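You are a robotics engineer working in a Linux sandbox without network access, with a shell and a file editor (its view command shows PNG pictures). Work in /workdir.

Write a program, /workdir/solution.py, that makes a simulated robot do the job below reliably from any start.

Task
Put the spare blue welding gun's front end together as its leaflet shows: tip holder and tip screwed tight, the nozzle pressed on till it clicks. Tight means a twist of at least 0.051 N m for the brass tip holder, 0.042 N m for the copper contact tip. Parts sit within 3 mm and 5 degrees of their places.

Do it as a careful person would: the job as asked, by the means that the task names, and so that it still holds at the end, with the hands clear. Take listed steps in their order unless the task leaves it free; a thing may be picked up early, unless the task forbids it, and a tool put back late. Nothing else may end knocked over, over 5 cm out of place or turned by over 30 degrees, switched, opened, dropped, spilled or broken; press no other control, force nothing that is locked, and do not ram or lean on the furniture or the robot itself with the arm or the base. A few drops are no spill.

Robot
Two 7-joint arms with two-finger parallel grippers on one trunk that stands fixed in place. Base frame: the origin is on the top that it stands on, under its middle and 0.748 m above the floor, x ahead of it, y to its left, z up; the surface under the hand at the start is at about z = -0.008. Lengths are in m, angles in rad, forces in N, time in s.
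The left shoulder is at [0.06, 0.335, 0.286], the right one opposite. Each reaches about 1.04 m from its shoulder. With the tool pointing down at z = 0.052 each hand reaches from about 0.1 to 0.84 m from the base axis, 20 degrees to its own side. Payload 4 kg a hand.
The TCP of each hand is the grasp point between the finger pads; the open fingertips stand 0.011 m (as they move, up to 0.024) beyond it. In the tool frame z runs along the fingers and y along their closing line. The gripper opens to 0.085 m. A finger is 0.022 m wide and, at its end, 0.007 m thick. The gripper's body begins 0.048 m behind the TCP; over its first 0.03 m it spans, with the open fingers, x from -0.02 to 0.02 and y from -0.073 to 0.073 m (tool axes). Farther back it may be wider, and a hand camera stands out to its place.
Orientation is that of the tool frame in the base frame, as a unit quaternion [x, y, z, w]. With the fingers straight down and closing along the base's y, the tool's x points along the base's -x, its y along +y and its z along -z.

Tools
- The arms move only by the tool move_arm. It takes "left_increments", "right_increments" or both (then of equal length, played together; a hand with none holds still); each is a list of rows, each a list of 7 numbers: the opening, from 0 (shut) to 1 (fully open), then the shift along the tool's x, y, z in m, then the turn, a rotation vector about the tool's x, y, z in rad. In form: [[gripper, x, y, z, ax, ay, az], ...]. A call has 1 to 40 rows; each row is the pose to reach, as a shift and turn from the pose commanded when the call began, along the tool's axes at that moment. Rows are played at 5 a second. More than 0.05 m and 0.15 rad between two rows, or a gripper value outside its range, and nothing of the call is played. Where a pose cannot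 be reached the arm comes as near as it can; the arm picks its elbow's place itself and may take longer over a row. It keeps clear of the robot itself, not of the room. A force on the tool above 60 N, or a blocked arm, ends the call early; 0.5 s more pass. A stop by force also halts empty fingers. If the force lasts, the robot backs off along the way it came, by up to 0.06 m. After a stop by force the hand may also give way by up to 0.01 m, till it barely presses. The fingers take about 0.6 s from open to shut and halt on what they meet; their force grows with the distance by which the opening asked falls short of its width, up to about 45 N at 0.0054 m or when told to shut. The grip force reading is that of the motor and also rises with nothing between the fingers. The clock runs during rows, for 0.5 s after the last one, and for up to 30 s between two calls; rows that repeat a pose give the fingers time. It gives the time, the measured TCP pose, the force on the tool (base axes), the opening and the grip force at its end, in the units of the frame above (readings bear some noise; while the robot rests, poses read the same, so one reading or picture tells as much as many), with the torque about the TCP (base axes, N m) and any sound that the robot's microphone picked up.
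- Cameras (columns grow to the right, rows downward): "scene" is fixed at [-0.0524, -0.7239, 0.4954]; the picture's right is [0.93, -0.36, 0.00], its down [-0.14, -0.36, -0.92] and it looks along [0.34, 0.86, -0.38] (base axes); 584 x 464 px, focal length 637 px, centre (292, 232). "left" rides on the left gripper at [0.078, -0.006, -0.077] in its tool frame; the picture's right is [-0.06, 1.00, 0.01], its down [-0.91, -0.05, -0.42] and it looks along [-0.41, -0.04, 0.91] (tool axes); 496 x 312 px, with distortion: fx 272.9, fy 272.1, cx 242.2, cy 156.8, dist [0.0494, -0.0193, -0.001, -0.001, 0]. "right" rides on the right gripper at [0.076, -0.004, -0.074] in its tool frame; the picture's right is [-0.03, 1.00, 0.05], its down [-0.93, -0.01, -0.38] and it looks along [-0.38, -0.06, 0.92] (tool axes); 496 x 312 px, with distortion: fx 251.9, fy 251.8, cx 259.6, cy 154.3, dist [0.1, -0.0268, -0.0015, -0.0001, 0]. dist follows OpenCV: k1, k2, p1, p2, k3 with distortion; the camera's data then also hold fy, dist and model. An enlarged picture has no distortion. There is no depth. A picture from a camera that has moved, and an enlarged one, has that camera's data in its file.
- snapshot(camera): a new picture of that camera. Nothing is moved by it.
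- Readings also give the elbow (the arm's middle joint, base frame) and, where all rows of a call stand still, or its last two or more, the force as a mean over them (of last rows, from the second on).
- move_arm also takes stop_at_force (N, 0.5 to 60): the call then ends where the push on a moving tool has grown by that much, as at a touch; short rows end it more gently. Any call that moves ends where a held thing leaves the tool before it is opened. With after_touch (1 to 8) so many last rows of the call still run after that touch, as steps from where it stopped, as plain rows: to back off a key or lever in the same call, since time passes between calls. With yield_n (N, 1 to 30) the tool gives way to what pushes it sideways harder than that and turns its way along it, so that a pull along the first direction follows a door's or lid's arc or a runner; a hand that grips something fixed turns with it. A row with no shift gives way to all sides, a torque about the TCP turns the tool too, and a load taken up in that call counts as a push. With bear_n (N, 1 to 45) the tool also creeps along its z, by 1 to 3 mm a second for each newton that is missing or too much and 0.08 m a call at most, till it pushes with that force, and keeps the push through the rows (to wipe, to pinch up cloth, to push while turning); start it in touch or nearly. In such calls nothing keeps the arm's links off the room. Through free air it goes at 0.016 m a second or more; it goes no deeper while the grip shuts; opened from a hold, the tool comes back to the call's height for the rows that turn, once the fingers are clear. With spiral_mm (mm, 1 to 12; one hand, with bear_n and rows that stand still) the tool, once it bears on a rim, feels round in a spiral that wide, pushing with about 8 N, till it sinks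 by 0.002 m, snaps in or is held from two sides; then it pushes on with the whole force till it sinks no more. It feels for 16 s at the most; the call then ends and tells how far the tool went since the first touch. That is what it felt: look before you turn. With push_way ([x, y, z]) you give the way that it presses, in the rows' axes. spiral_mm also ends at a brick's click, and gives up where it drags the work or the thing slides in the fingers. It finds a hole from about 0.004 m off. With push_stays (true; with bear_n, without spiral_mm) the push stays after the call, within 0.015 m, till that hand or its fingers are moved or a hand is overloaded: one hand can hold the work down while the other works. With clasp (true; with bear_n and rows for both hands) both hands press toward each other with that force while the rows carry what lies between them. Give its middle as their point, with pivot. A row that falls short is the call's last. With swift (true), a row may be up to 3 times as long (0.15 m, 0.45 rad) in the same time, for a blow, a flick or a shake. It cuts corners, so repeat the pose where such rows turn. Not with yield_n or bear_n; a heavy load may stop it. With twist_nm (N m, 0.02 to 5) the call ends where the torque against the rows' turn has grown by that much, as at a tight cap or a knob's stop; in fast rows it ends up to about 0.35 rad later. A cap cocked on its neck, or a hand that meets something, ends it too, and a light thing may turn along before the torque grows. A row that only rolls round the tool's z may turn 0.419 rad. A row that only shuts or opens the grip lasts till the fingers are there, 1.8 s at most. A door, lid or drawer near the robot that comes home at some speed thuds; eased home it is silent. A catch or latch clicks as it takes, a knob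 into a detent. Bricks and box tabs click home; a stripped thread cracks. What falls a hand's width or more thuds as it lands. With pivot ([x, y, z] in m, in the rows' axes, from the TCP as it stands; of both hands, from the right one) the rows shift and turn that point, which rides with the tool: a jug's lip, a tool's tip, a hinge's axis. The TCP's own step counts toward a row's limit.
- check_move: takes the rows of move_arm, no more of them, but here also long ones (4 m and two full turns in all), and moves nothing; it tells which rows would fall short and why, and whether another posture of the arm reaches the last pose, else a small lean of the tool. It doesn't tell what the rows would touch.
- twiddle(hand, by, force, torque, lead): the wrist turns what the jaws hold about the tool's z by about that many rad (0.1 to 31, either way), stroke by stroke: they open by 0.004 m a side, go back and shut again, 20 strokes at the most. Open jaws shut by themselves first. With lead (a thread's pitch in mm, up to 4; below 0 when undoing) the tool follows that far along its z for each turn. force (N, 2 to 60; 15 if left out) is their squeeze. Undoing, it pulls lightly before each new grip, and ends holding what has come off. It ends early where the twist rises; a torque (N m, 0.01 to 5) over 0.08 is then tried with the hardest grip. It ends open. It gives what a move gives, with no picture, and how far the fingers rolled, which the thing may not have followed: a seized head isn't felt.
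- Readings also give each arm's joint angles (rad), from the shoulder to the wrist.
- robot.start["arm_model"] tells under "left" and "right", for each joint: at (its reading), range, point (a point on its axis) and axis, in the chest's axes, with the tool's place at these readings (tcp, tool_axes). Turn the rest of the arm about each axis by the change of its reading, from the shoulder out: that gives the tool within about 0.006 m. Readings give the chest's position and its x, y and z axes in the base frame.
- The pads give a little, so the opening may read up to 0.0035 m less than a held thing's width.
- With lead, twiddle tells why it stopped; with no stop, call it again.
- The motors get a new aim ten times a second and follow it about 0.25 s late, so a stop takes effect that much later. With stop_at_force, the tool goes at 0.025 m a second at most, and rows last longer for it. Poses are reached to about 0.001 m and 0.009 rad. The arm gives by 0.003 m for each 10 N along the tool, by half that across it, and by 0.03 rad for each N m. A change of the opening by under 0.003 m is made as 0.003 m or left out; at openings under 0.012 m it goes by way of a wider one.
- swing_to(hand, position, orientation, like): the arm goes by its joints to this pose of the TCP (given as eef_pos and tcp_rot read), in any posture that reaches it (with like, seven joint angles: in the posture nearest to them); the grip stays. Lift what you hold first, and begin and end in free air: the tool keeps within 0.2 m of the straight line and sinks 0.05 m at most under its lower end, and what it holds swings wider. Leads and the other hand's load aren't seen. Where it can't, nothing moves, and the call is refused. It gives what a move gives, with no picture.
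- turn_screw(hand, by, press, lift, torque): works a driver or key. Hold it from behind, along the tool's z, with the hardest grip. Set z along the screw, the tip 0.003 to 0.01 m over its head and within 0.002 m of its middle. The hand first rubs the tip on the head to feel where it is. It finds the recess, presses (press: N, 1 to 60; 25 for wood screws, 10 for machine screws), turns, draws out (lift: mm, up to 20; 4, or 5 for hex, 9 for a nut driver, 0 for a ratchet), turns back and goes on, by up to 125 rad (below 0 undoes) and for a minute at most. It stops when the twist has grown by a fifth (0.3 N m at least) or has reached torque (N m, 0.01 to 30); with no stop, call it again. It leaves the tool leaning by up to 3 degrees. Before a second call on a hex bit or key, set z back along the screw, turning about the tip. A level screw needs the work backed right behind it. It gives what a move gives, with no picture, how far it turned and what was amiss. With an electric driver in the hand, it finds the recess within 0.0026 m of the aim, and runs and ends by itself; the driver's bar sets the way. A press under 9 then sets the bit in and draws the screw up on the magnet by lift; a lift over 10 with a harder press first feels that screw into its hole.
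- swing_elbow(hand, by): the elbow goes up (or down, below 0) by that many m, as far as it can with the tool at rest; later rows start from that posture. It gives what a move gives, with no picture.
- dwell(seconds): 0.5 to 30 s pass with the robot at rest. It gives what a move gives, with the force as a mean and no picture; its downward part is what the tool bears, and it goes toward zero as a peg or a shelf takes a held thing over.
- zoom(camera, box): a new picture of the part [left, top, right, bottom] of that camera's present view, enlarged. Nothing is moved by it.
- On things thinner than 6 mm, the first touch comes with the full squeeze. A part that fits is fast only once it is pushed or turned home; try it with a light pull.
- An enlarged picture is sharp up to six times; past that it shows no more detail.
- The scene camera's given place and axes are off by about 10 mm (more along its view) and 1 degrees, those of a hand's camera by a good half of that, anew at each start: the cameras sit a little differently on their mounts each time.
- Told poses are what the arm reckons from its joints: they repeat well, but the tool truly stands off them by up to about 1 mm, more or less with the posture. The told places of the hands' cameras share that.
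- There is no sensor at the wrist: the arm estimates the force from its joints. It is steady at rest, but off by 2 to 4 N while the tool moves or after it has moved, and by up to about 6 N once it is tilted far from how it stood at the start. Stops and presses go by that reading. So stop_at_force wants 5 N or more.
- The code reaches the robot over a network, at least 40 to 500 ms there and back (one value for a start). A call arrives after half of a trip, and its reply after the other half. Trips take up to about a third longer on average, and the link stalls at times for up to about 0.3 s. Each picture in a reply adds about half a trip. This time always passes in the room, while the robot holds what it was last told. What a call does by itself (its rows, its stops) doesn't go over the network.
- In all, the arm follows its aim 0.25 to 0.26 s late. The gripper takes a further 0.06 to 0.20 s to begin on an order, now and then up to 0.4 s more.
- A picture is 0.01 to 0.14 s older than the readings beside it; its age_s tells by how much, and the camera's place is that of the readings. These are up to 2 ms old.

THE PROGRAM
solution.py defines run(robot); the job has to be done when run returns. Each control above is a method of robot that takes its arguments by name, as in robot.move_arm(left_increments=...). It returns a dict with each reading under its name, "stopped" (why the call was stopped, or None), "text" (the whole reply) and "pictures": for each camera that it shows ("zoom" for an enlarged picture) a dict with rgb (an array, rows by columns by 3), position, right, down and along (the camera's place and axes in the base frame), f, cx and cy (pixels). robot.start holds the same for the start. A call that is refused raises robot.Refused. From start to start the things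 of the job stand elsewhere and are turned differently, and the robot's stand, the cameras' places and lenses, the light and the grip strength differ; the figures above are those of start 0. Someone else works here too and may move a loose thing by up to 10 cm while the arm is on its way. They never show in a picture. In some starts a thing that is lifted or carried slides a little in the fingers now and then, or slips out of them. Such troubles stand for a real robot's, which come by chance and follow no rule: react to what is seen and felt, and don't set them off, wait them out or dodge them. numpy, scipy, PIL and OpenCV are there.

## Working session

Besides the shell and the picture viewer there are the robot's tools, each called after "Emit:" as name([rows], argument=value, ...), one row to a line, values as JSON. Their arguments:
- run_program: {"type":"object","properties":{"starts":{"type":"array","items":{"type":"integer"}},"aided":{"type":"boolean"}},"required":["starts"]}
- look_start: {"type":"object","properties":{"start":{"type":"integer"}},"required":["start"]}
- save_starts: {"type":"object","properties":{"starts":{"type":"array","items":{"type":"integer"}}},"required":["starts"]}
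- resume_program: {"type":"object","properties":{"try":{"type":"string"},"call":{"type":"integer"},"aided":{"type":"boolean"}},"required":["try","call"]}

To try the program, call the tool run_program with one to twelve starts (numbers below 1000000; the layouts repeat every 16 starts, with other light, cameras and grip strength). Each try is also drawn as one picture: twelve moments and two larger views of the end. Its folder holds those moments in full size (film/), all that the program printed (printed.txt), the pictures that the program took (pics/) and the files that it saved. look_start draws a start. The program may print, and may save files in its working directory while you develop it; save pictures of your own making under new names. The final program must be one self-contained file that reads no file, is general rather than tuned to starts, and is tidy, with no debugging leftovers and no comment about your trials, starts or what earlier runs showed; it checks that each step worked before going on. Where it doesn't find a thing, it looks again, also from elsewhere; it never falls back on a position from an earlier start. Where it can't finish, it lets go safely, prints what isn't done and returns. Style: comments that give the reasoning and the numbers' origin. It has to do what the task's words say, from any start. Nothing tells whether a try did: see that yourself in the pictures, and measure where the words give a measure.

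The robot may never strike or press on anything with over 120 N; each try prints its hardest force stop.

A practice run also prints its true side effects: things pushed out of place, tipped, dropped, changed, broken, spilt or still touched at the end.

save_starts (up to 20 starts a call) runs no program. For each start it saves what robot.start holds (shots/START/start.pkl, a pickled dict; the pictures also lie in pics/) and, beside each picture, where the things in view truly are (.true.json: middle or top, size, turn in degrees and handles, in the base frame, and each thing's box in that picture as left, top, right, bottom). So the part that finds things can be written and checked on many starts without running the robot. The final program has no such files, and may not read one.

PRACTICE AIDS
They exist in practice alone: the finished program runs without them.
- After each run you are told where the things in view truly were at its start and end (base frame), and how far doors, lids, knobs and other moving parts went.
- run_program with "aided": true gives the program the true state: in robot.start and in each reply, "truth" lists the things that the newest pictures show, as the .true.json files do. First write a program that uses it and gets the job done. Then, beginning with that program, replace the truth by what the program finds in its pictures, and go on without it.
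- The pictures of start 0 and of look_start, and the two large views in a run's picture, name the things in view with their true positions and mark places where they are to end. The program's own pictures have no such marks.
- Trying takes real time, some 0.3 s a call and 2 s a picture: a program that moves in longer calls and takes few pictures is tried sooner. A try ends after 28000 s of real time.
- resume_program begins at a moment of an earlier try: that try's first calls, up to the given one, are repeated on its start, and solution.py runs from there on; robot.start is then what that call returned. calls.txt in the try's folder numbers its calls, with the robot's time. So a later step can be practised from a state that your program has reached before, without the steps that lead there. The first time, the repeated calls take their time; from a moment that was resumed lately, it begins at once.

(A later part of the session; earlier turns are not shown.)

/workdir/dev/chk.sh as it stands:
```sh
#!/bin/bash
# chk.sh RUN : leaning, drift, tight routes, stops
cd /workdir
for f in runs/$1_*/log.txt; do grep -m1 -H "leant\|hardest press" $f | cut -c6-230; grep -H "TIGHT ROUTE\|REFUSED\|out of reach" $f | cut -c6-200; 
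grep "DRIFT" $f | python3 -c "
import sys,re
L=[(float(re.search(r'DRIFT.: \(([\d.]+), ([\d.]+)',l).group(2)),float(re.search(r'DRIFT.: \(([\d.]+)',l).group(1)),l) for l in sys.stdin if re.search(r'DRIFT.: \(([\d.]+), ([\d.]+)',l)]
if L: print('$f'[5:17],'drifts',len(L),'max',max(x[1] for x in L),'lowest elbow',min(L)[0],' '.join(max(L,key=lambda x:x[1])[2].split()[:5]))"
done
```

Emit:
run_program(starts=[200,201,202,203,204,205,206,207,208,209,210,211], aided=true)

```text
start 200: the program ran to its end; ended at 1142 s after 583 calls; force stops 0; side effects: none; picture: runs/045_start200/film.png
truly, at the start (base frame, m): black heat shield middle [0.481, 0.028, 0.009], turned -88.0 degrees; red insulator middle [0.274, 0.251, 0.003], turned 80.0 degrees; nozzle spring middle [0.244, 0.056, 0.003], turned 69.0 degrees; white gas diffuser middle [0.381, 0.208, 0.007], turned -1.0 degrees; brass tip holder middle [0.377, 0.087, 0.024], turned 146.0 degrees; copper contact tip middle [0.391, 0.047, 0.019], turned -93.0 degrees; gas nozzle middle [0.442, 0.093, 0.05], turned -149.0 degrees; welding gun leaflet middle [0.644, 0.307, 0.125], turned -97.0 degrees; black leg insert middle [0.445, -0.025, 0.006], turned -96.0 degrees; black leg insert middle [0.458, -0.097, 0.006], turned -75.0 degrees; hand guard middle [0.415, 0.449, 0.003], turned -43.0 degrees; black leg insert middle [0.473, -0.165, 0.006], turned -68.0 degrees; long steel rib middle [0.277, -0.089, 0.027], turned -40.0 degrees; gun parts board middle [0.394, 0.095, 0.011], turned -93.0 degrees; long steel rib middle [0.255, -0.115, 0.027], turned -40.0 degrees; black leg insert middle [0.454, -0.244, 0.006], turned -85.0 degrees
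truly, at the end (base frame, m): black heat shield middle [0.338, 0.251, 0.115], turned -50.0 degrees; white gas diffuser middle [0.338, 0.251, 0.161], turned -1.0 degrees; brass tip holder middle [0.338, 0.251, 0.161], turned -161.0 degrees; copper contact tip middle [0.338, 0.251, 0.183], turned -39.0 degrees; gas nozzle middle [0.339, 0.251, 0.161], turned -130.0 degrees; dumbbell grip middle [0.376, 0.604, 0.052], turned -95.0 degrees; timing sprocket middle [0.249, 0.657, 0.009], turned -153.0 degrees; timing sprocket middle [0.298, 0.583, 0.009], turned -114.0 degrees
heat shield: in place
insulator: in place
spring: in place
tip holder: it slipped out of the fingers
tip holder: no grip bears a closer look
tip holder: in place
diffuser: in place
contact tip: in place
nozzle: in place
cpu 173 pics 185

start 201: the program ran to its end; ended at 939 s after 421 calls; force stops 0; side effects: none; picture: runs/045_start201/film.png
truly, at the start (base frame, m): red insulator middle [0.399, -0.075, 0.002], turned 58.0 degrees; nozzle spring middle [0.262, -0.085, 0.016], turned -86.0 degrees; white gas diffuser middle [0.398, -0.179, 0.005], turned 161.0 degrees; brass tip holder middle [0.279, -0.147, 0.023], turned 51.0 degrees; copper contact tip middle [0.267, -0.183, 0.018], turned -101.0 degrees; gas nozzle middle [0.325, -0.144, 0.049], turned -74.0 degrees; welding gun leaflet middle [0.573, -0.071, 0.125], turned -90.0 degrees; long steel rib middle [0.318, -0.396, 0.024], turned -94.0 degrees; long steel rib middle [0.287, -0.394, 0.024], turned -94.0 degrees; long steel rib middle [0.255, -0.391, 0.024], turned -94.0 degrees; long steel rib middle [0.224, -0.389, 0.024], turned -94.0 degrees; black leg insert middle [0.423, -0.266, 0.005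], turned -76.0 degrees; long rib comb middle [0.271, -0.392, 0.007], turned -94.0 degrees; black leg insert middle [0.45, -0.341, 0.005], turned -86.0 degrees; black leg insert middle [0.389, -0.458, 0.005], turned -45.0 degrees; black leg insert middle [0.452, -0.416, 0.005], turned -138.0 degrees
truly, at the end (base frame, m): black heat shield middle [0.264, -0.012, 0.115], turned 35.0 degrees; red insulator middle [0.264, -0.011, 0.128], turned 46.0 degrees; white gas diffuser middle [0.264, -0.012, 0.161], turned 143.0 degrees; brass tip holder middle [0.264, -0.012, 0.161], turned -144.0 degrees; copper contact tip middle [0.264, -0.012, 0.183], turned 79.0 degrees; gas nozzle middle [0.265, -0.012, 0.161], turned -75.0 degrees; rusty dumbbell disc middle [0.212, 0.56, 0.011], turned -97.0 degrees; slotted steel plate middle [0.299, -0.679, -0.001], turned -78.0 degrees
heat shield: in place
insulator: in place
spring: in place
tip holder: in place
diffuser: in place
contact tip: in place
nozzle: in place
cpu 88 pics 134

start 202: the program ran to its end; ended at 1059 s after 472 calls; force stops 0; side effects: none; picture: runs/045_start202/film.png
truly, at the start (base frame, m): black heat shield middle [0.185, 0.16, 0.001], turned -29.0 degrees; red insulator middle [0.309, 0.272, 0.0], turned -8.0 degrees; nozzle spring middle [0.181, 0.213, 0.001], turned -107.0 degrees; white gas diffuser middle [0.297, 0.318, 0.004], turned -83.0 degrees; brass tip holder middle [0.285, 0.139, 0.021], turned 139.0 degrees; copper contact tip middle [0.294, 0.114, 0.016], turned -87.0 degrees; gas nozzle middle [0.323, 0.147, 0.045], turned -29.0 degrees; welding gun leaflet middle [0.474, 0.315, 0.126], turned -86.0 degrees; long steel rib middle [0.342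, -0.057, 0.026], turned -84.0 degrees; black leg insert middle [0.408, 0.057, 0.005], turned -84.0 degrees; long steel rib middle [0.308, -0.061, 0.026], turned -84.0 degrees; hand guard middle [0.261, 0.534, 0.001], turned -44.0 degrees; black leg insert middle [0.412, -0.023, 0.005], turned -73.0 degrees; long steel rib middle [0.273, -0.065, 0.026], turned -84.0 degrees; long steel rib middle [0.238, -0.069, 0.026], turned -84.0 degrees; gun parts board middle [0.291, 0.16, 0.009], turned -87.0 degrees
truly, at the end (base frame, m): black heat shield middle [0.244, 0.306, 0.108], turned -36.0 degrees; red insulator middle [0.244, 0.306, 0.12], turned -24.0 degrees; white gas diffuser middle [0.244, 0.307, 0.152], turned -151.0 degrees; brass tip holder middle [0.244, 0.306, 0.152], turned -141.0 degrees; copper contact tip middle [0.244, 0.306, 0.173], turned -39.0 degrees; gas nozzle middle [0.244, 0.307, 0.152], turned -4.0 degrees; dumbbell grip middle [0.252, 0.723, 0.05], turned -90.0 degrees; hand guard middle [0.285, 0.634, 0.001], turned -131.0 degrees; timing sprocket middle [0.113, 0.584, 0.007], turned -54.0 degrees; timing sprocket middle [0.081, 0.687, 0.007], turned -60.0 degrees; hand guard middle [0.261, 0.534, 0.001], turned -44.0 degrees
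heat shield: in place
insulator: in place
spring: in place
tip holder: in place
diffuser: in place
contact tip: in place
nozzle: in place
cpu 105 pics 143

start 203: the program ran to its end; ended at 1218 s after 467 calls; force stops 0; side effects: none; picture: runs/045_start203/film.png
truly, at the start (base frame, m): black heat shield middle [0.233, -0.01, -0.002], turned -10.0 degrees; red insulator middle [0.227, 0.037, -0.003], turned -78.0 degrees; nozzle spring middle [0.377, -0.189, -0.002], turned -6.0 degrees; brass tip holder middle [0.333, -0.114, 0.013], turned -127.0 degrees; copper contact tip middle [0.318, -0.134, 0.014], turned -94.0 degrees; gas nozzle middle [0.372, -0.085, 0.047], turned -128.0 degrees; long steel rib middle [0.339, -0.316, 0.022], turned -94.0 degrees; long steel rib middle [0.304, -0.313, 0.022], turned -94.0 degrees; welding gun leaflet middle [0.576, 0.017, 0.116], turned -97.0 degrees; black leg insert middle [0.423, -0.215, 0.0], turned -94.0 degrees; black leg insert middle [0.418, -0.286, 0.0], turned -94.0 degrees; long steel rib middle [0.269, -0.311, 0.022], turned -94.0 degrees; long steel rib middle [0.233, -0.309, 0.022], turned -94.0 degrees; black leg insert middle [0.423, -0.367, 0.0], turned -93.0 degrees; long rib comb middle [0.286, -0.312, 0.003], turned -94.0 degrees; gun parts board middle [0.321, -0.082, 0.006], turned -94.0 degrees
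truly, at the end (base frame, m): black heat shield middle [0.304, 0.052, 0.117], turned -133.0 degrees; nozzle spring middle [0.304, 0.052, 0.144], turned 24.0 degrees; white gas diffuser middle [0.305, 0.052, 0.166], turned -112.0 degrees; brass tip holder middle [0.304, 0.052, 0.166], turned -180.0 degrees; copper contact tip middle [0.304, 0.052, 0.189], turned 126.0 degrees; gas nozzle middle [0.305, 0.052, 0.166], turned -115.0 degrees; slotted steel plate middle [0.253, -0.601, -0.006], turned -99.0 degrees
heat shield: in place
insulator: in place
spring: in place
tip holder: in place
diffuser: in place
contact tip: in place
nozzle: in place
cpu 133 pics 139

start 204: the program ran to its end; ended at 984 s after 456 calls; force stops 0; side effects: none; picture: runs/045_start204/film.png
truly, at the start (base frame, m): black heat shield middle [0.409, -0.015, 0.007], turned -97.0 degrees; red insulator middle [0.18, -0.109, 0.021], turned -131.0 degrees; nozzle spring middle [0.328, -0.098, 0.007], turned 137.0 degrees; white gas diffuser middle [0.279, 0.012, 0.026], turned -3.0 degrees; brass tip holder middle [0.244, -0.057, 0.03], turned -108.0 degrees; copper contact tip middle [0.237, -0.095, 0.024], turned -98.0 degrees; gas nozzle middle [0.279, -0.066, 0.058], turned -158.0 degrees; black leg insert middle [0.398, -0.156, 0.01], turned -50.0 degrees; long steel rib middle [0.332, -0.299, 0.032], turned -91.0 degrees; black leg insert middle [0.408, -0.267, 0.01], turned -91.0 degrees; long steel rib middle [0.296, -0.298, 0.032], turned -91.0 degrees; welding gun leaflet middle [0.602, 0.11, 0.127], turned -86.0 degrees; long steel rib middle [0.259, -0.298, 0.032], turned -91.0 degrees; black leg insert middle [0.407, -0.339, 0.01], turned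 -91.0 degrees; long steel rib middle [0.223, -0.297, 0.032], turned -91.0 degrees; long rib comb middle [0.277, -0.298, 0.013], turned -91.0 degrees
truly, at the end (base frame, m): black heat shield middle [0.28, 0.063, 0.131], turned -78.0 degrees; red insulator middle [0.28, 0.063, 0.145], turned -104.0 degrees; nozzle spring middle [0.28, 0.064, 0.159], turned -159.0 degrees; white gas diffuser middle [0.28, 0.064, 0.182], turned 109.0 degrees; brass tip holder middle [0.28, 0.064, 0.182], turned -119.0 degrees; copper contact tip middle [0.28, 0.064, 0.206], turned 172.0 degrees; gas nozzle middle [0.281, 0.065, 0.183], turned -136.0 degrees; rusty dumbbell disc middle [0.272, 0.645, 0.015], turned -123.0 degrees; dumbbell grip middle [0.321, 0.493, 0.053], turned -101.0 degrees; slotted steel plate middle [0.307, -0.584, 0.003], turned -91.0 degrees; timing sprocket middle [0.204, 0.51, 0.011], turned -66.0 degrees
heat shield: in place
insulator: in place
spring: in place
tip holder: in place
diffuser: in place
contact tip: in place
nozzle: in place
cpu 147 pics 138

start 205: the program ran to its end; ended at 904 s after 431 calls; force stops 0; side effects: none; picture: runs/045_start205/film.png
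truly, at the start (base frame, m): black heat shield middle [0.132, -0.086, 0.005], turned -115.0 degrees; red insulator middle [0.194, 0.078, 0.004], turned 25.0 degrees; nozzle spring middle [0.374, -0.036, 0.004], turned 130.0 degrees; white gas diffuser middle [0.167, 0.033, 0.007], turned -122.0 degrees; brass tip holder middle [0.277, -0.029, 0.027], turned -4.0 degrees; copper contact tip middle [0.282, -0.066, 0.021], turned -91.0 degrees; gas nozzle middle [0.337, -0.013, 0.056], turned 179.0 degrees; black leg insert middle [0.405, -0.225, 0.006], turned -74.0 degrees; long steel rib middle [0.297, -0.254, 0.026], turned -93.0 degrees; black leg insert middle [0.405, -0.13, 0.006], turned -63.0 degrees; long steel rib middle [0.264, -0.252, 0.026], turned -93.0 degrees; black leg insert middle [0.364, -0.295, 0.006], turned -92.0 degrees; long steel rib middle [0.231, -0.25, 0.026], turned -93.0 degrees; black leg insert middle [0.371, -0.368, 0.006], turned -93.0 degrees; long rib comb middle [0.248, -0.251, 0.009], turned -93.0 degrees; long steel rib middle [0.199, -0.248, 0.026], turned -93.0 degrees
truly, at the end (base frame, m): black heat shield middle [0.264, 0.11, 0.128], turned -80.0 degrees; nozzle spring middle [0.264, 0.11, 0.156], turned -172.0 degrees; white gas diffuser middle [0.264, 0.11, 0.179], turned -61.0 degrees; brass tip holder middle [0.264, 0.11, 0.179], turned -124.0 degrees; copper contact tip middle [0.264, 0.11, 0.203], turned 142.0 degrees; gas nozzle middle [0.264, 0.111, 0.179], turned -164.0 degrees; rusty dumbbell disc middle [0.282, 0.687, 0.013], turned -96.0 degrees; dumbbell grip middle [0.36, 0.531, 0.047], turned -125.0 degrees; timing sprocket middle [0.184, 0.528, 0.01], turned -114.0 degrees; slotted steel plate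 middle [0.289, -0.553, 0.0], turned -99.0 degrees
heat shield: in place
insulator: in place
spring: in place
tip holder: in place
diffuser: in place
contact tip: in place
nozzle: in place
cpu 109 pics 133

start 206: the program ran to its end; ended at 1092 s after 503 calls; force stops 0; side effects: none; picture: runs/045_start206/film.png
truly, at the start (base frame, m): black heat shield middle [0.372, -0.076, 0.002], turned -137.0 degrees; red insulator middle [0.13, -0.138, 0.001], turned -96.0 degrees; nozzle spring middle [0.352, 0.072, 0.001], turned 93.0 degrees; white gas diffuser middle [0.161, 0.037, 0.004], turned -89.0 degrees; brass tip holder middle [0.239, -0.023, 0.022], turned 179.0 degrees; copper contact tip middle [0.255, -0.071, 0.017], turned -91.0 degrees; gas nozzle middle [0.305, -0.023, 0.048], turned 114.0 degrees; welding gun leaflet middle [0.534, 0.058, 0.135], turned -87.0 degrees; black leg insert middle [0.355, -0.147, 0.004], turned -78.0 degrees; long steel rib middle [0.287, -0.255, 0.027], turned -91.0 degrees; black leg insert middle [0.409, -0.208, 0.004], turned -63.0 degrees; gun parts board middle [0.256, -0.022, 0.009], turned -91.0 degrees; long steel rib middle [0.25, -0.254, 0.027], turned -91.0 degrees; long steel rib middle [0.214, -0.254, 0.027], turned -91.0 degrees; black leg insert middle [0.362, -0.294, 0.004], turned -91.0 degrees; long steel rib middle [0.177, -0.253, 0.027], turned -91.0 degrees
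truly, at the end (base frame, m): black heat shield middle [0.233, 0.114, 0.114], turned -163.0 degrees; nozzle spring middle [0.233, 0.114, 0.14], turned 106.0 degrees; white gas diffuser middle [0.233, 0.115, 0.161], turned -153.0 degrees; copper contact tip middle [0.233, 0.114, 0.183], turned -36.0 degrees; gas nozzle middle [0.233, 0.115, 0.161], turned 142.0 degrees; dumbbell grip middle [0.281, 0.543, 0.046], turned -139.0 degrees; slotted steel plate middle [0.263, -0.54, -0.003], turned -91.0 degrees; timing sprocket middle [0.121, 0.535, 0.006], turned -55.0 degrees
heat shield: in place
insulator: in place
spring: in place
tip holder: in place
diffuser: it slipped out of the fingers
diffuser: swing_to was refused: it found no way there; nothing moved
diffuser: in place
contact tip: in place
nozzle: in place
cpu 129 pics 153

start 207: the program ran to its end; ended at 854 s after 422 calls; force stops 0; side effects: none; picture: runs/045_start207/film.png
truly, at the start (base frame, m): black heat shield middle [0.143, -0.15, 0.006], turned 160.0 degrees; red insulator middle [0.376, -0.225, 0.005], turned -111.0 degrees; nozzle spring middle [0.351, -0.078, 0.006], turned 177.0 degrees; brass tip holder middle [0.269, -0.186, 0.028], turned -110.0 degrees; copper contact tip middle [0.264, -0.222, 0.022], turned -95.0 degrees; gas nozzle middle [0.321, -0.175, 0.056], turned 171.0 degrees; welding gun leaflet middle [0.544, -0.02, 0.123], turned -92.0 degrees; long steel rib middle [0.28, -0.404, 0.029], turned -95.0 degrees; long steel rib middle [0.246, -0.401, 0.029], turned -95.0 degrees; black leg insert middle [0.376, -0.356, 0.008], turned -74.0 degrees; long steel rib middle [0.212, -0.398, 0.029], turned -95.0 degrees; black leg insert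 middle [0.435, -0.31, 0.008], turned -62.0 degrees; long steel rib middle [0.178, -0.395, 0.029], turned -95.0 degrees; long rib comb middle [0.229, -0.4, 0.011], turned -95.0 degrees; gun parts board middle [0.268, -0.17, 0.015], turned -95.0 degrees; black leg insert middle [0.407, -0.472, 0.008], turned -122.0 degrees
truly, at the end (base frame, m): black heat shield middle [0.255, -0.037, 0.127], turned -179.0 degrees; red insulator middle [0.255, -0.037, 0.14], turned -121.0 degrees; nozzle spring middle [0.255, -0.037, 0.154], turned -168.0 degrees; white gas diffuser middle [0.254, -0.037, 0.176], turned -114.0 degrees; copper contact tip middle [0.254, -0.037, 0.2], turned 173.0 degrees; gas nozzle middle [0.254, -0.038, 0.177], turned 165.0 degrees; slotted steel plate middle [0.219, -0.691, 0.002], turned -82.0 degrees; welding table leaflet middle [0.523, -0.707, 0.123], turned -101.0 degrees
heat shield: in place
insulator: in place
spring: in place
tip holder: in place
diffuser: in place
contact tip: in place
nozzle: in place
cpu 82 pics 125

start 208: the program ran to its end; ended at 961 s after 420 calls; force stops 0; side effects: none; picture: runs/045_start208/film.png
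truly, at the start (base frame, m): black heat shield middle [0.387, -0.038, 0.013], turned 73.0 degrees; red insulator middle [0.224, -0.095, -0.002], turned 117.0 degrees; nozzle spring middle [0.193, -0.014, -0.001], turned 146.0 degrees; white gas diffuser middle [0.432, -0.125, 0.002], turned -10.0 degrees; brass tip holder middle [0.303, -0.12, 0.014], turned 37.0 degrees; copper contact tip middle [0.327, -0.152, 0.014], turned -84.0 degrees; gas nozzle middle [0.372, -0.098, 0.046], turned 149.0 degrees; long steel rib middle [0.376, -0.326, 0.024], turned -84.0 degrees; long steel rib middle [0.341, -0.329, 0.024], turned -84.0 degrees; long steel rib middle [0.305, -0.333, 0.024], turned -84.0 degrees; long steel rib middle [0.269, -0.337, 0.024], turned -84.0 degrees; welding gun leaflet middle [0.586, 0.111, 0.135], turned -83.0 degrees; long rib comb middle [0.323, -0.331, 0.005], turned -84.0 degrees; black leg insert middle [0.46, -0.344, 0.002], turned -83.0 degrees; black leg insert middle [0.472, -0.185, 0.002], turned -117.0 degrees; black leg insert middle [0.511, -0.267, 0.002], turned -54.0 degrees
truly, at the end (base frame, m): black heat shield middle [0.279, 0.034, 0.112], turned 125.0 degrees; white gas diffuser middle [0.279, 0.034, 0.159], turned 98.0 degrees; brass tip holder middle [0.279, 0.034, 0.159], turned 13.0 degrees; copper contact tip middle [0.279, 0.034, 0.181], turned -12.0 degrees; gas nozzle middle [0.279, 0.033, 0.159], turned 149.0 degrees; slotted steel plate middle [0.348, -0.622, -0.005], turned -82.0 degrees; dumbbell grip middle [0.269, 0.43, 0.048], turned -44.0 degrees; dumbbell leaflet middle [0.528, 0.611, 0.135], turned -84.0 degrees
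heat shield: in place
insulator: in place
spring: in place
tip holder: in place
diffuser: in place
contact tip: in place
nozzle: in place
cpu 82 pics 129

start 209: the program ran to its end; ended at 983 s after 439 calls; force stops 0; side effects: none; picture: runs/045_start209/film.png
truly, at the start (base frame, m): black heat shield middle [0.16, 0.026, 0.0], turned 7.0 degrees; red insulator middle [0.383, 0.031, -0.001], turned -95.0 degrees; nozzle spring middle [0.171, 0.065, -0.001], turned -12.0 degrees; white gas diffuser middle [0.233, 0.115, 0.002], turned 161.0 degrees; brass tip holder middle [0.269, 0.009, 0.021], turned -94.0 degrees; copper contact tip middle [0.287, -0.03, 0.015], turned -93.0 degrees; gas nozzle middle [0.341, 0.019, 0.048], turned 82.0 degrees; black leg insert middle [0.397, -0.099, 0.002], turned -104.0 degrees; long steel rib middle [0.312, -0.212, 0.025], turned -93.0 degrees; long steel rib middle [0.275, -0.21, 0.025], turned -93.0 degrees; welding gun leaflet middle [0.557, 0.095, 0.122], turned -88.0 degrees; black leg insert middle [0.418, -0.189, 0.002], turned -118.0 degrees; long steel rib middle [0.239, -0.208, 0.025], turned -93.0 degrees; gun parts board middle [0.29, 0.021, 0.008], turned -93.0 degrees; hand guard middle [0.282, 0.354, -0.001], turned -49.0 degrees; long steel rib middle [0.203, -0.206, 0.025], turned -93.0 degrees
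truly, at the end (base frame, m): black heat shield middle [0.272, 0.156, 0.117], turned 9.0 degrees; red insulator middle [0.272, 0.156, 0.13], turned 151.0 degrees; white gas diffuser middle [0.272, 0.156, 0.165], turned -83.0 degrees; brass tip holder middle [0.272, 0.156, 0.165], turned 0.0 degrees; copper contact tip middle [0.272, 0.156, 0.188], turned 34.0 degrees; gas nozzle middle [0.272, 0.156, 0.166], turned 101.0 degrees; dumbbell grip middle [0.325, 0.581, 0.046], turned -88.0 degrees; rusty dumbbell disc middle [0.27, 0.728, 0.007], turned -107.0 degrees; timing sprocket middle [0.19, 0.594, 0.005], turned -55.0 degrees
heat shield: in place
insulator: in place
spring: in place
tip holder: in place
diffuser: in place
contact tip: in place
nozzle: in place
cpu 100 pics 129

start 210: the program ran to its end; ended at 836 s after 423 calls; force stops 0; side effects: none; picture: runs/045_start210/film.png
truly, at the start (base frame, m): black heat shield middle [0.417, -0.163, 0.007], turned 166.0 degrees; red insulator middle [0.337, 0.017, 0.006], turned -5.0 degrees; nozzle spring middle [0.34, -0.189, 0.007], turned 25.0 degrees; white gas diffuser middle [0.209, -0.182, 0.01], turned 33.0 degrees; brass tip holder middle [0.316, -0.123, 0.028], turned -4.0 degrees; copper contact tip middle [0.319, -0.154, 0.022], turned -85.0 degrees; gas nozzle middle [0.364, -0.101, 0.054], turned -5.0 degrees; welding gun leaflet middle [0.558, 0.124, 0.122], turned -84.0 degrees; long steel rib middle [0.346, -0.342, 0.03], turned -90.0 degrees; long steel rib middle [0.38, -0.342, 0.03], turned -90.0 degrees; long steel rib middle [0.312, -0.341, 0.03], turned -90.0 degrees; long steel rib middle [0.279, -0.341, 0.03], turned -90.0 degrees; gun parts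 board middle [0.315, -0.105, 0.015], turned -85.0 degrees; long rib comb middle [0.329, -0.341, 0.012], turned -90.0 degrees; black leg insert middle [0.467, -0.291, 0.01], turned -72.0 degrees; black leg insert middle [0.446, -0.365, 0.01], turned -85.0 degrees
truly, at the end (base frame, m): black heat shield middle [0.279, 0.028, 0.121], turned 104.0 degrees; red insulator middle [0.28, 0.028, 0.134], turned -31.0 degrees; nozzle spring middle [0.279, 0.029, 0.146], turned 54.0 degrees; white gas diffuser middle [0.279, 0.028, 0.168], turned 50.0 degrees; brass tip holder middle [0.279, 0.028, 0.168], turned -21.0 degrees; copper contact tip middle [0.279, 0.028, 0.19], turned 59.0 degrees; gas nozzle middle [0.279, 0.027, 0.168], turned -10.0 degrees; slotted steel plate middle [0.312, -0.638, 0.003], turned -82.0 degrees
heat shield: in place
insulator: in place
spring: in place
tip holder: in place
diffuser: in place
contact tip: in place
nozzle: in place
cpu 104 pics 137

start 211: the program ran to its end; ended at 1049 s after 470 calls; force stops 0; side effects: none; picture: runs/045_start211/film.png
truly, at the start (base frame, m): black heat shield middle [0.366, -0.359, 0.015], turned -103.0 degrees; red insulator middle [0.385, -0.199, -0.001], turned -134.0 degrees; nozzle spring middle [0.191, -0.359, 0.0], turned -120.0 degrees; white gas diffuser middle [0.339, -0.198, 0.002], turned -94.0 degrees; brass tip holder middle [0.317, -0.315, 0.022], turned 140.0 degrees; copper contact tip middle [0.309, -0.352, 0.016], turned -86.0 degrees; gas nozzle middle [0.358, -0.296, 0.05], turned 101.0 degrees; long steel rib middle [0.354, -0.529, 0.025], turned -86.0 degrees; long steel rib middle [0.318, -0.531, 0.025], turned -86.0 degrees; black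 leg insert middle [0.433, -0.562, 0.003], turned -86.0 degrees; black leg insert middle [0.428, -0.49, 0.003], turned -86.0 degrees; long steel rib middle [0.283, -0.534, 0.025], turned -86.0 degrees; black leg insert middle [0.423, -0.418, 0.003], turned -86.0 degrees; long steel rib middle [0.247, -0.536, 0.025], turned -86.0 degrees; black leg insert middle [0.442, -0.644, 0.003], turned -65.0 degrees; long rib comb middle [0.3, -0.532, 0.005], turned -86.0 degrees
truly, at the end (base frame, m): black heat shield middle [0.272, -0.17, 0.121], turned 22.0 degrees; red insulator middle [0.272, -0.17, 0.135], turned 121.0 degrees; white gas diffuser middle [0.272, -0.17, 0.171], turned 19.0 degrees; copper contact tip middle [0.272, -0.17, 0.195], turned -102.0 degrees; gas nozzle middle [0.272, -0.17, 0.172], turned 103.0 degrees; long steel rib middle [0.247, -0.536, 0.025], turned -86.0 degrees; long steel rib middle [0.283, -0.534, 0.025], turned -86.0 degrees; long steel rib middle [0.318, -0.531, 0.025], turned -86.0 degrees; long steel rib middle [0.354, -0.529, 0.025], turned -86.0 degrees; long rib comb middle [0.3, -0.532, 0.005], turned -86.0 degrees
heat shield: in place
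insulator: in place
spring: in place
tip holder: in place
diffuser: in place
contact tip: in place
nozzle: in place
cpu 166 pics 137
```

```bash
cd /workdir && dev/chk.sh 045 | grep -v "ROUTE -0\.[0-4]"; grep -h "TROUBLE" runs/045_*/log.txt; grep -n -B25 -A12 "REFUSED" runs/045_start206/log.txt | cut -c1-220
```

```text
045_start201 drifts 9 max 0.24 lowest elbow 0.594 366 772.6 twidd l screw<drive_home
045_start203/log.txt:28 64.1 move_ l look_down<neck_beside  [6.0, 48.4, 360.1] F [0.0, -0.6, 0.5] w 85.3  {'left hand out of reach, approached as far as the arm can': "row 1 (row 1: the arm would
045_start203/log.txt:30 66.0 move_ l look_down<neck_beside  [5.3, 48.3, 360.0] F [-0.1, -0.5, 0.6] w 85.3  {'left hand out of reach, approached as far as the arm can': "row 1 (row 1: the arm woul
045_start203/log.txt:32 67.8 move_ l look_down<neck_beside  [5.3, 48.4, 359.9] F [-0.2, -0.3, 0.6] w 85.3  {'left hand out of reach, approached as far as the arm can': "row 1 (row 1: the arm woul
045_start203 drifts 8 max 0.18 lowest elbow 0.6111 310 721.3 twidd r screw<drive_home
045_start204 drifts 5 max 0.25 lowest elbow 0.567 298 527.7 twidd r screw<drive_home
045_start205/log.txt:  # TIGHT ROUTE -0.5407 0.2208
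045_start205 drifts 2 max 0.08 lowest elbow 0.647 376 774.2 twidd r screw<drive_home
045_start206/log.txt:350 swing_to REFUSED it found no way there; nothing moved
045_start206 drifts 3 max 0.07 lowest elbow 0.646 285 509.0 twidd r screw<drive_home
045_start207 drifts 9 max 0.25 lowest elbow 0.5749 275 471.5 twidd l screw<drive_home
045_start208 drifts 11 max 0.31 lowest elbow 0.548 364 780.8 twidd l screw<drive_home
045_start209 drifts 6 max 0.13 lowest elbow 0.5591 279 532.7 twidd r screw<drive_home
045_start210 drifts 9 max 0.31 lowest elbow 0.5481 368 703.6 twidd l screw<drive_home
045_start211 drifts 4 max 0.15 lowest elbow 0.5721 282 506.3 twidd l screw<drive_home
  # TROUBLE tip holder it slipped out of the fingers
  # TROUBLE tip holder no grip bears a closer look
  # TROUBLE diffuser it slipped out of the fingers
  # TROUBLE diffuser swing_to was refused: it found no way there; nothing moved
408-  # confirm diffuser -0.3297 0.7295 1.0 1.0 [0.1278 0.0405 0.0069] [-0.9801 -0.01    0.1985] gap [-1.2 -0.5  2.9] tilt 90
409-  # grasp diffuser right cost 1.8351 room 0.9332 w 0.0189 0.0312 az 2.89 lean 0.6632 mid [-2. -0. 20.] True
410-  # plan 11 True 5.8298
411-334 642.6 move_ r travel<pick_up  [143.2, 84.8, 359.7] F [-0.6, -3.1, 0.3] w 31.3  
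412-335 654.0 swing r travel<pick_up  [169.1, 29.7, 155.1] F [-2.2, -1.4, 0.6] w 30.9  
413-336 655.6 move_ r travel<pick_up  [169.1, 29.9, 65.0] F [-3.0, -0.6, 0.8] w 31.3  
414-337 657.1 move_ r views_round<measure_part  [165.8, -10.3, 72.9] F [-1.6, -1.8, -0.5] w 30.9  
415-338 zoom r views_round<measure_part v112
416-339 658.8 move_ r views_round<measure_part  [181.0, 1.2, 89.2] F [-4.4, -1.9, 1.2] w 30.9  
417-340 zoom r views_round<measure_part v113
418-341 660.6 move_ r views_round<measure_part  [169.5, 29.8, 64.8] F [-2.5, -1.5, 1.5] w 30.9  
419-342 zoom r views_round<measure_part v114
420-  # measure diffuser 0.6501 [ 1.4  0.6 -2.1] [-0.9999 -0.0102  0.    ] gap [0.2 0.1 0.8] tilt 90
421-  # fitted gap [ 0.4 -0.1  1.8] tilt 90
422-  # grasp diffuser right cost 1.9083 room 0.8621 w 0.0189 0.0313 az 2.8971 lean 0.6632 mid [-2. -0. 21.] True
423-  # plan 12 True 4.5565
424-343 667.3 move_ r pick_up<fit  [171.3, 30.7, 65.0] F [-4.0, -1.1, 1.5] w 30.9  
425-344 670.5 move_ r pick_up<fit {'stop_at_force': 10.0} [140.0, 37.7, 23.4] F [-3.1, -1.7, 0.4] w 30.9  
426-345 672.8 move_ r pick_up<fit  [140.1, 37.8, 23.5] F [-3.1, -1.7, 0.5] w 20.8  
427-346 674.5 move_ r pick_up<fit  [140.0, 37.9, 45.0] F [-3.1, -1.6, 0.1] w 20.8  
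428-  # grasp diffuser right cost 1.0611 room 0.9437 w 0.0189 0.0269 az 1.1781 lean 0.6632 mid [-4.  0. 20.] True
429-  # plan 13 True 3.213
430-347 681.2 move_ r travel<set_down  [140.5, 38.5, 225.6] F [-2.0, -1.3, 0.7] w 20.8  
431-348 685.5 swing r travel<set_down  [329.5, -32.7, 158.9] F [-1.3, -3.2, -0.1] w 20.8  
432-349 689.7 swing r travel<set_down  [449.8, 18.5, 211.9] F [-1.2, -3.4, -1.6] w 20.8  
433:350 swing_to REFUSED it found no way there; nothing moved
434-  # TROUBLE diffuser swing_to was refused: it found no way there; nothing moved
435-351 695.0 swing r travel<set_down  [450.5, 66.7, 179.8] F [1.0, -4.1, -2.5] w 20.8  
436-352 699.4 swing r travel<set_down  [355.8, 110.5, 137.8] F [1.2, -4.3, -1.2] w 20.8  
437-353 701.2 move_ r travel<set_down  [355.5, 110.4, 47.9] F [-1.3, -3.6, -2.7] w 20.8  
438-354 703.7 move_ r lower<set_down {'stop_at_force': 10.0} [356.0, 110.6, 23.6] F [-0.5, -4.0, 2.1] w 20.8  
439-355 705.7 move_ r release<set_down  [356.1, 110.7, 22.6] F [-0.5, -3.4, -0.6] w 31.3  
440-356 707.4 move_ r release<set_down  [355.5, 110.9, 56.5] F [-1.0, -3.9, -4.7] w 31.3  
441-  # grasp diffuser right cost 1.0757 room 0.8202 w 0.0189 0.0269 az -1.1781 lean 0.4887 mid [ 0. -0. 21.] True
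442-  # plan 14 True 3.0518
443-357 712.1 move_ r travel<pick_up  [355.4, 110.9, 56.3] F [-0.9, -3.9, -4.7] w 27.3  
444-358 713.5 swing r travel<pick_up  [346.5, 131.8, 70.0] F [-0.7, -4.4, -2.5] w 27.3  
445-359 714.5 move_ r travel<pick_up  [346.5, 131.7, 69.7] F [-0.7, -4.4, -2.5] w 27.3  
```

```bash
cd /workdir && sed -n 14,60p runs/045_start203/log.txt | cut -c1-420
```

```text
14 zoom r calibrate<find_gun v5
15 40.1 move_ r calibrate<find_gun  [360.0, -249.5, 379.4] F [1.9, 0.2, 0.0] w 49.9  
16 zoom r calibrate<find_gun v6
17 43.4 move_ r calibrate<find_gun  [359.9, -249.6, 379.8] F [1.3, -0.1, -0.3] w 84.7  
18 zoom r calibrate<find_gun v7
19 zoom r find_gun<measure_gun v8
20 48.7 swing r travel<withdraw  [375.8, -473.3, 402.5] F [1.4, 1.2, 0.2] w 84.7  
21 51.7 swing r travel<withdraw  [228.2, -673.2, 419.7] F [1.5, 1.7, -0.8] w 84.7  
22 53.1 move_ r travel<withdraw  [228.6, -672.9, 419.8] F [1.5, 1.7, -0.8] w 84.7  
23 56.0 swing l travel<look_down  [228.6, 83.9, 369.7] F [1.9, -0.6, 1.1] w 85.3  
24 59.2 swing l travel<look_down  [30.2, 46.3, 360.0] F [1.7, -1.9, 1.0] w 85.3  
25 60.6 move_ l travel<look_down  [30.5, 46.2, 360.1] F [1.6, -1.9, 1.0] w 85.3  
26 62.2 move_ l look_down<neck_beside  [30.5, 46.2, 360.1] F [1.7, -2.0, 1.0] w 85.3  
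27 zoom l look_down<neck_beside v9
28 64.1 move_ l look_down<neck_beside  [6.0, 48.4, 360.1] F [0.0, -0.6, 0.5] w 85.3  {'left hand out of reach, approached as far as the arm can': "row 1 (row 1: the arm would meet the robot's body; short by 0.01 m and 0.0 rad)"}
29 zoom l look_down<neck_beside v10
30 66.0 move_ l look_down<neck_beside  [5.3, 48.3, 360.0] F [-0.1, -0.5, 0.6] w 85.3  {'left hand out of reach, approached as far as the arm can': "row 1 (row 1: the arm would meet the robot's body; short by 0.031 m and 0.0 rad)"}
31 zoom l look_down<neck_beside v11
32 67.8 move_ l look_down<neck_beside  [5.3, 48.4, 359.9] F [-0.2, -0.3, 0.6] w 85.3  {'left hand out of reach, approached as far as the arm can': "row 1 (row 1: the arm would meet the robot's body; short by 0.03 m and 0.0 rad)"}
33 zoom l look_down<neck_beside v12
  # neck rough [0.0624 0.0145 0.1167] 0.1018 0.93
34 73.0 swing l travel<look_down  [197.9, 31.3, 362.2] F [0.5, 0.4, 0.0] w 85.3  
35 76.0 swing l travel<look_down  [380.9, 145.1, 360.2] F [1.2, -0.3, 0.4] w 85.3  
36 77.4 move_ l travel<look_down  [380.5, 144.5, 360.3] F [1.0, -0.5, 0.3] w 85.3  
37 79.0 move_ l look_down<neck_beside  [380.5, 144.5, 360.3] F [0.9, -0.4, 0.4] w 85.3  
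38 zoom l look_down<neck_beside v13
39 81.9 move_ l look_down<neck_beside  [242.8, 161.5, 360.2] F [0.8, -1.6, -0.4] w 85.3  
40 zoom l look_down<neck_beside v14
41 84.7 move_ l look_down<neck_beside  [297.3, 33.9, 360.2] F [0.8, -0.3, 1.9] w 85.3  
42 zoom l look_down<neck_beside v15
43 87.2 move_ l look_down<neck_beside  [306.8, 113.7, 359.9] F [1.3, -0.7, 0.4] w 85.3  
44 zoom l look_down<neck_beside v16
  # neck rough [0.3053 0.053  0.113 ] 0.3305 1.0
45 92.1 swing l travel<look_down  [441.6, 297.2, 460.1] F [0.5, -1.8, 0.5] w 85.3  
46 93.5 move_ l travel<look_down  [441.5, 297.0, 460.0] F [0.4, -1.7, 0.4] w 85.3  
47 95.1 move_ l look_down<measure_gun  [441.5, 297.0, 460.0] F [0.5, -1.7, 0.4] w 85.3  
48 zoom l look_down<measure_gun v17
49 97.9 move_ l look_down<measure_gun  [338.6, 310.2, 459.5] F [2.1, -1.6, 1.0] w 85.3  
50 zoom l look_down<measure_gun v18
51 100.6 move_ l look_down<measure_gun  [378.5, 214.1, 459.8] F [0.8, -1.7, 1.0] w 85.3  
52 zoom l look_down<measure_gun v19
53 103.0 move_ l look_down<measure_gun  [386.0, 274.1, 460.2] F [0.9, -1.3, 0.2] w 85.3  
54 zoom l look_down<measure_gun v20
55 107.1 swing l travel<withdraw  [380.4, 490.5, 442.6] F [1.8, -1.0, 1.3] w 85.3  
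56 110.4 swing l travel<withdraw  [234.2, 673.8, 419.7] F [0.7, -0.9, 1.8] w 85.3  
57 111.7 move_ l travel<withdraw  [234.6, 673.6, 419.6] F [0.6, -0.9, 1.7] w 85.3  
58 114.3 swing r travel<look_down  [356.4, -514.6, 435.9] F [1.0, -1.8, -0.4] w 84.7  
```

```bash
cd /workdir && cat dev/vm.py | head -30; python3 dev/vm.py runs/045_start203 3 1 4-9
```

```text
# vm.py dir cols scale n n n : montage of saved views
import sys,pickle,cv2,numpy as np,glob
d,cols,sc=sys.argv[1],int(sys.argv[2]),float(sys.argv[3]); ns=[]
if not d.startswith('runs'): d=sorted(glob.glob('/workdir/runs/'+(d if '_' in d else '*_start'+d)))[-1]
for a in sys.argv[4:]:
    ns+=list(range(int(a.split('-')[0]),int(a.split('-')[-1])+1))
ims=[]
for n in ns:
    try: v=pickle.load(open(f'{d}/v{n:03d}.pkl','rb'))
    except FileNotFoundError: continue
    im=cv2.resize((255*(v['rgb']/255.)**0.7).astype('u1'),None,fx=sc,fy=sc,interpolation=cv2.INTER_CUBIC if sc>1 else cv2.INTER_AREA)
    cv2.putText(im,f"{n} {v['hand'][0]} {v['who']}",(3,12),0,0.4,(255,255,0),1); ims.append(im)
h,w=ims[0].shape[:2]; M=np.zeros((h*-(-len(ims)//cols),w*cols,3),'u1')
for k,i in enumerate(ims): M[k//cols*h:k//cols*h+i.shape[0],k%cols*w:k%cols*w+i.shape[1]]=i[:h,:w]
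cv2.imwrite('/workdir/tmp/a.png',M[...,::-1])
```

View /workdir/tmp/a.png

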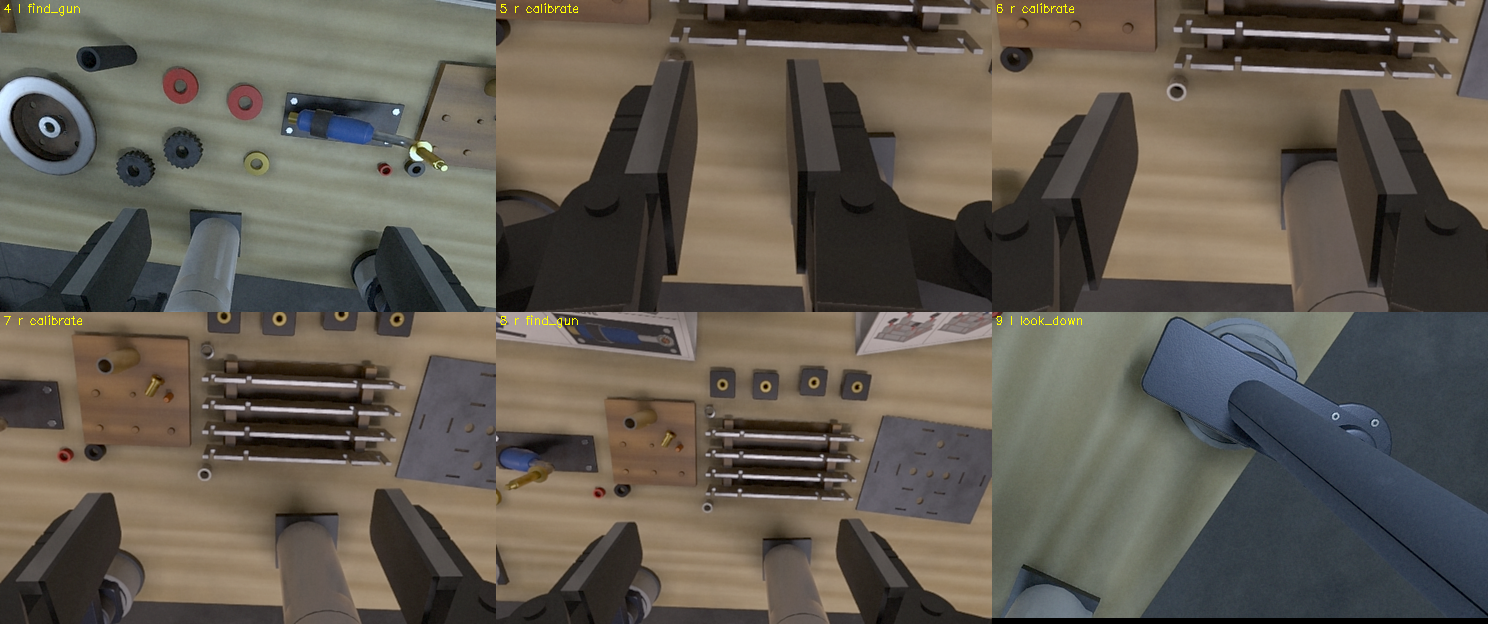

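```bash
cd /workdir && cat dev/off.py | head -80; grep -h "would meet" runs/04*/log.txt | cut -c1-200 | head
```

```text
import glob,pickle,time,sys,re
for f in sorted(glob.glob('/workdir/src/p*.py')): exec(compile(open(f).read(),f,'exec'))
np.set_printoptions(suppress=True,linewidth=170,precision=4)
VERB=[False]
def note(*a):
    if VERB[0]: print('  #',*[round(float(x),4) if isinstance(x,(float,np.floating)) else x for x in a])
def load(f):
    d=pickle.load(open(f,'rb')); v=View(d,d['position'],d['rotation'],d.get('grey',np.ones(3)*50)); v.tool=d['tool']; v.width=d['width']; v.d=d; return v
def overlay(view,P=None,sc=2,gamma=0.7,col=(0,255,255),im=None):
    if im is None: im=cv2.resize((255*(view.rgb/255.)**gamma).astype('u1'),None,fx=sc,fy=sc,interpolation=cv2.INTER_CUBIC)
    if P is not None:
        for (u,v),c in zip((view.project(P)+.5)*sc,np.broadcast_to(col,(len(P),3))):
            if 0<=u<im.shape[1] and 0<=v<im.shape[0]: im[int(v),int(u)]=c
    return im
def mosaic(ims,cols,name='tmp/a.png'):
    h=max(i.shape[0] for i in ims);w=max(i.shape[1] for i in ims)
    M=np.zeros((h*-(-len(ims)//cols),w*cols,3),'u1')
    for k,i in enumerate(ims): M[k//cols*h:k//cols*h+i.shape[0],k%cols*w:k%cols*w+i.shape[1]]=i
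    cv2.imwrite(name,M[...,::-1])
def views_of(run):
    A=[load(f) for f in sorted(glob.glob(f'/workdir/runs/{run}/v*.pkl'))]
    if run.startswith('019'):
        import os
        cache=f'/workdir/runs/{run}/mounts.pkl'
        if not os.path.exists(cache):
            M={}
            for h in('left','right'):
                C=[v for v in A if v.d['who']=='calibrate' and v.d['hand']==h]; M[h]=fit_mount({v:v.width for v in C},C[0].d['told'])[0]
            pickle.dump(M,open(cache,'wb'))
        M=pickle.load(open(cache,'rb'))
        for v in A:
            e,a=v.d['mount']; Rt=v.d['rotation']@a.T; pt=v.d['position']-Rt@e; e,a=v.d['mount']=M[v.d['hand']]; v.position,v.rotation=pt+Rt@e,Rt@a
    return A
KS={0:.988,1:1.022,2:.99,3:1.06,4:.986,5:1.012,6:.982,7:1.048,8:.971,9:.972,10:.928,11:1.037,12:1.075,13:1.075,14:.98,15:1.045}
LV={0:-8,1:-7.4,2:0,3:-7.4,4:-2.2,5:-8.6,6:-8,7:-5.4,8:-3,9:-4.4,10:-5,11:-9.3,12:0,13:-3,14:-5.3,15:-1}
def truth_gap(*a): return ''
class Fake:
    start=pickle.load(open('/workdir/shots/0/start.pkl','rb')); Refused=Exception
def state(f):
    d=pickle.load(open(f,'rb')); A=Arms(Fake); B=A.bench=Bench(Pose(d['neck'],UP),d['scale'],d['neck']+d['back']); parts=list(B.loose)
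    B.places={parts[k]:Pose(*v) for k,v in d['places'].items()}; B.board=d['board'] and Slab(*d['board']); B.plate=Slab(*d['plate']); B.clutter=d['clutter']; B.seen=d['seen']*[1,1,0]; B.stack=Solid(*d['stack'],1.0)
    H={h.name:h for h in A.hands}
    for n,m in d['mounts'].items(): H[n].mount=m
    return A,parts[d['part']],Pose(*d['pose']),[H[n] for n in d['hands']],d['settled']
def scale_of(run): return pickle.load(open(f'/workdir/runs/{run}/g01.pkl','rb'))['scale']
import re
def tiles_of(run):
    A=views_of(run); ns=[int(m) for m in re.findall(r'look_down<scan v(\d+)',open(f'/workdir/runs/{run}/log.txt').read())]
    return [[A[n-1] for n in ns[i:i+4]][::-1] for i in range(0,len(ns),4)]
def confirms(run):
    n=None
    for l in open(f'/workdir/runs/{run}/log.txt'):
        m=re.search(r'confirm<scan v(\d+)',l)
        if m: n=int(m.group(1))
        if '# confirm' in l:
            name=re.search(r'confirm ([a-z ]+) ',l).group(1); a=[np.array(x.split(),float) for x in re.findall(r'\[([^\]]*)\]',l)]
            nums=[float(x) for x in l.split(name)[1].split('[')[0].split()]
            yield name,n,nums,a[0],unit(a[1]),(np.linalg.norm(a[2]) if len(a)>2 else -1)
def hold_gap(*a): return ''
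127 192.7 move_ r look_down<scan  [86.1, 251.0, 360.0] F [0.5, 0.7, -0.8] w 85.2  {'right hand out of reach, approached as far as the arm can': 'row 2 (row 2: the arm would meet the other arm; short b
28 64.1 move_ l look_down<neck_beside  [6.0, 48.4, 360.1] F [0.0, -0.6, 0.5] w 85.3  {'left hand out of reach, approached as far as the arm can': "row 1 (row 1: the arm would meet the robot's body; sh
30 66.0 move_ l look_down<neck_beside  [5.3, 48.3, 360.0] F [-0.1, -0.5, 0.6] w 85.3  {'left hand out of reach, approached as far as the arm can': "row 1 (row 1: the arm would meet the robot's body; s
32 67.8 move_ l look_down<neck_beside  [5.3, 48.4, 359.9] F [-0.2, -0.3, 0.6] w 85.3  {'left hand out of reach, approached as far as the arm can': "row 1 (row 1: the arm would meet the robot's body; s
```

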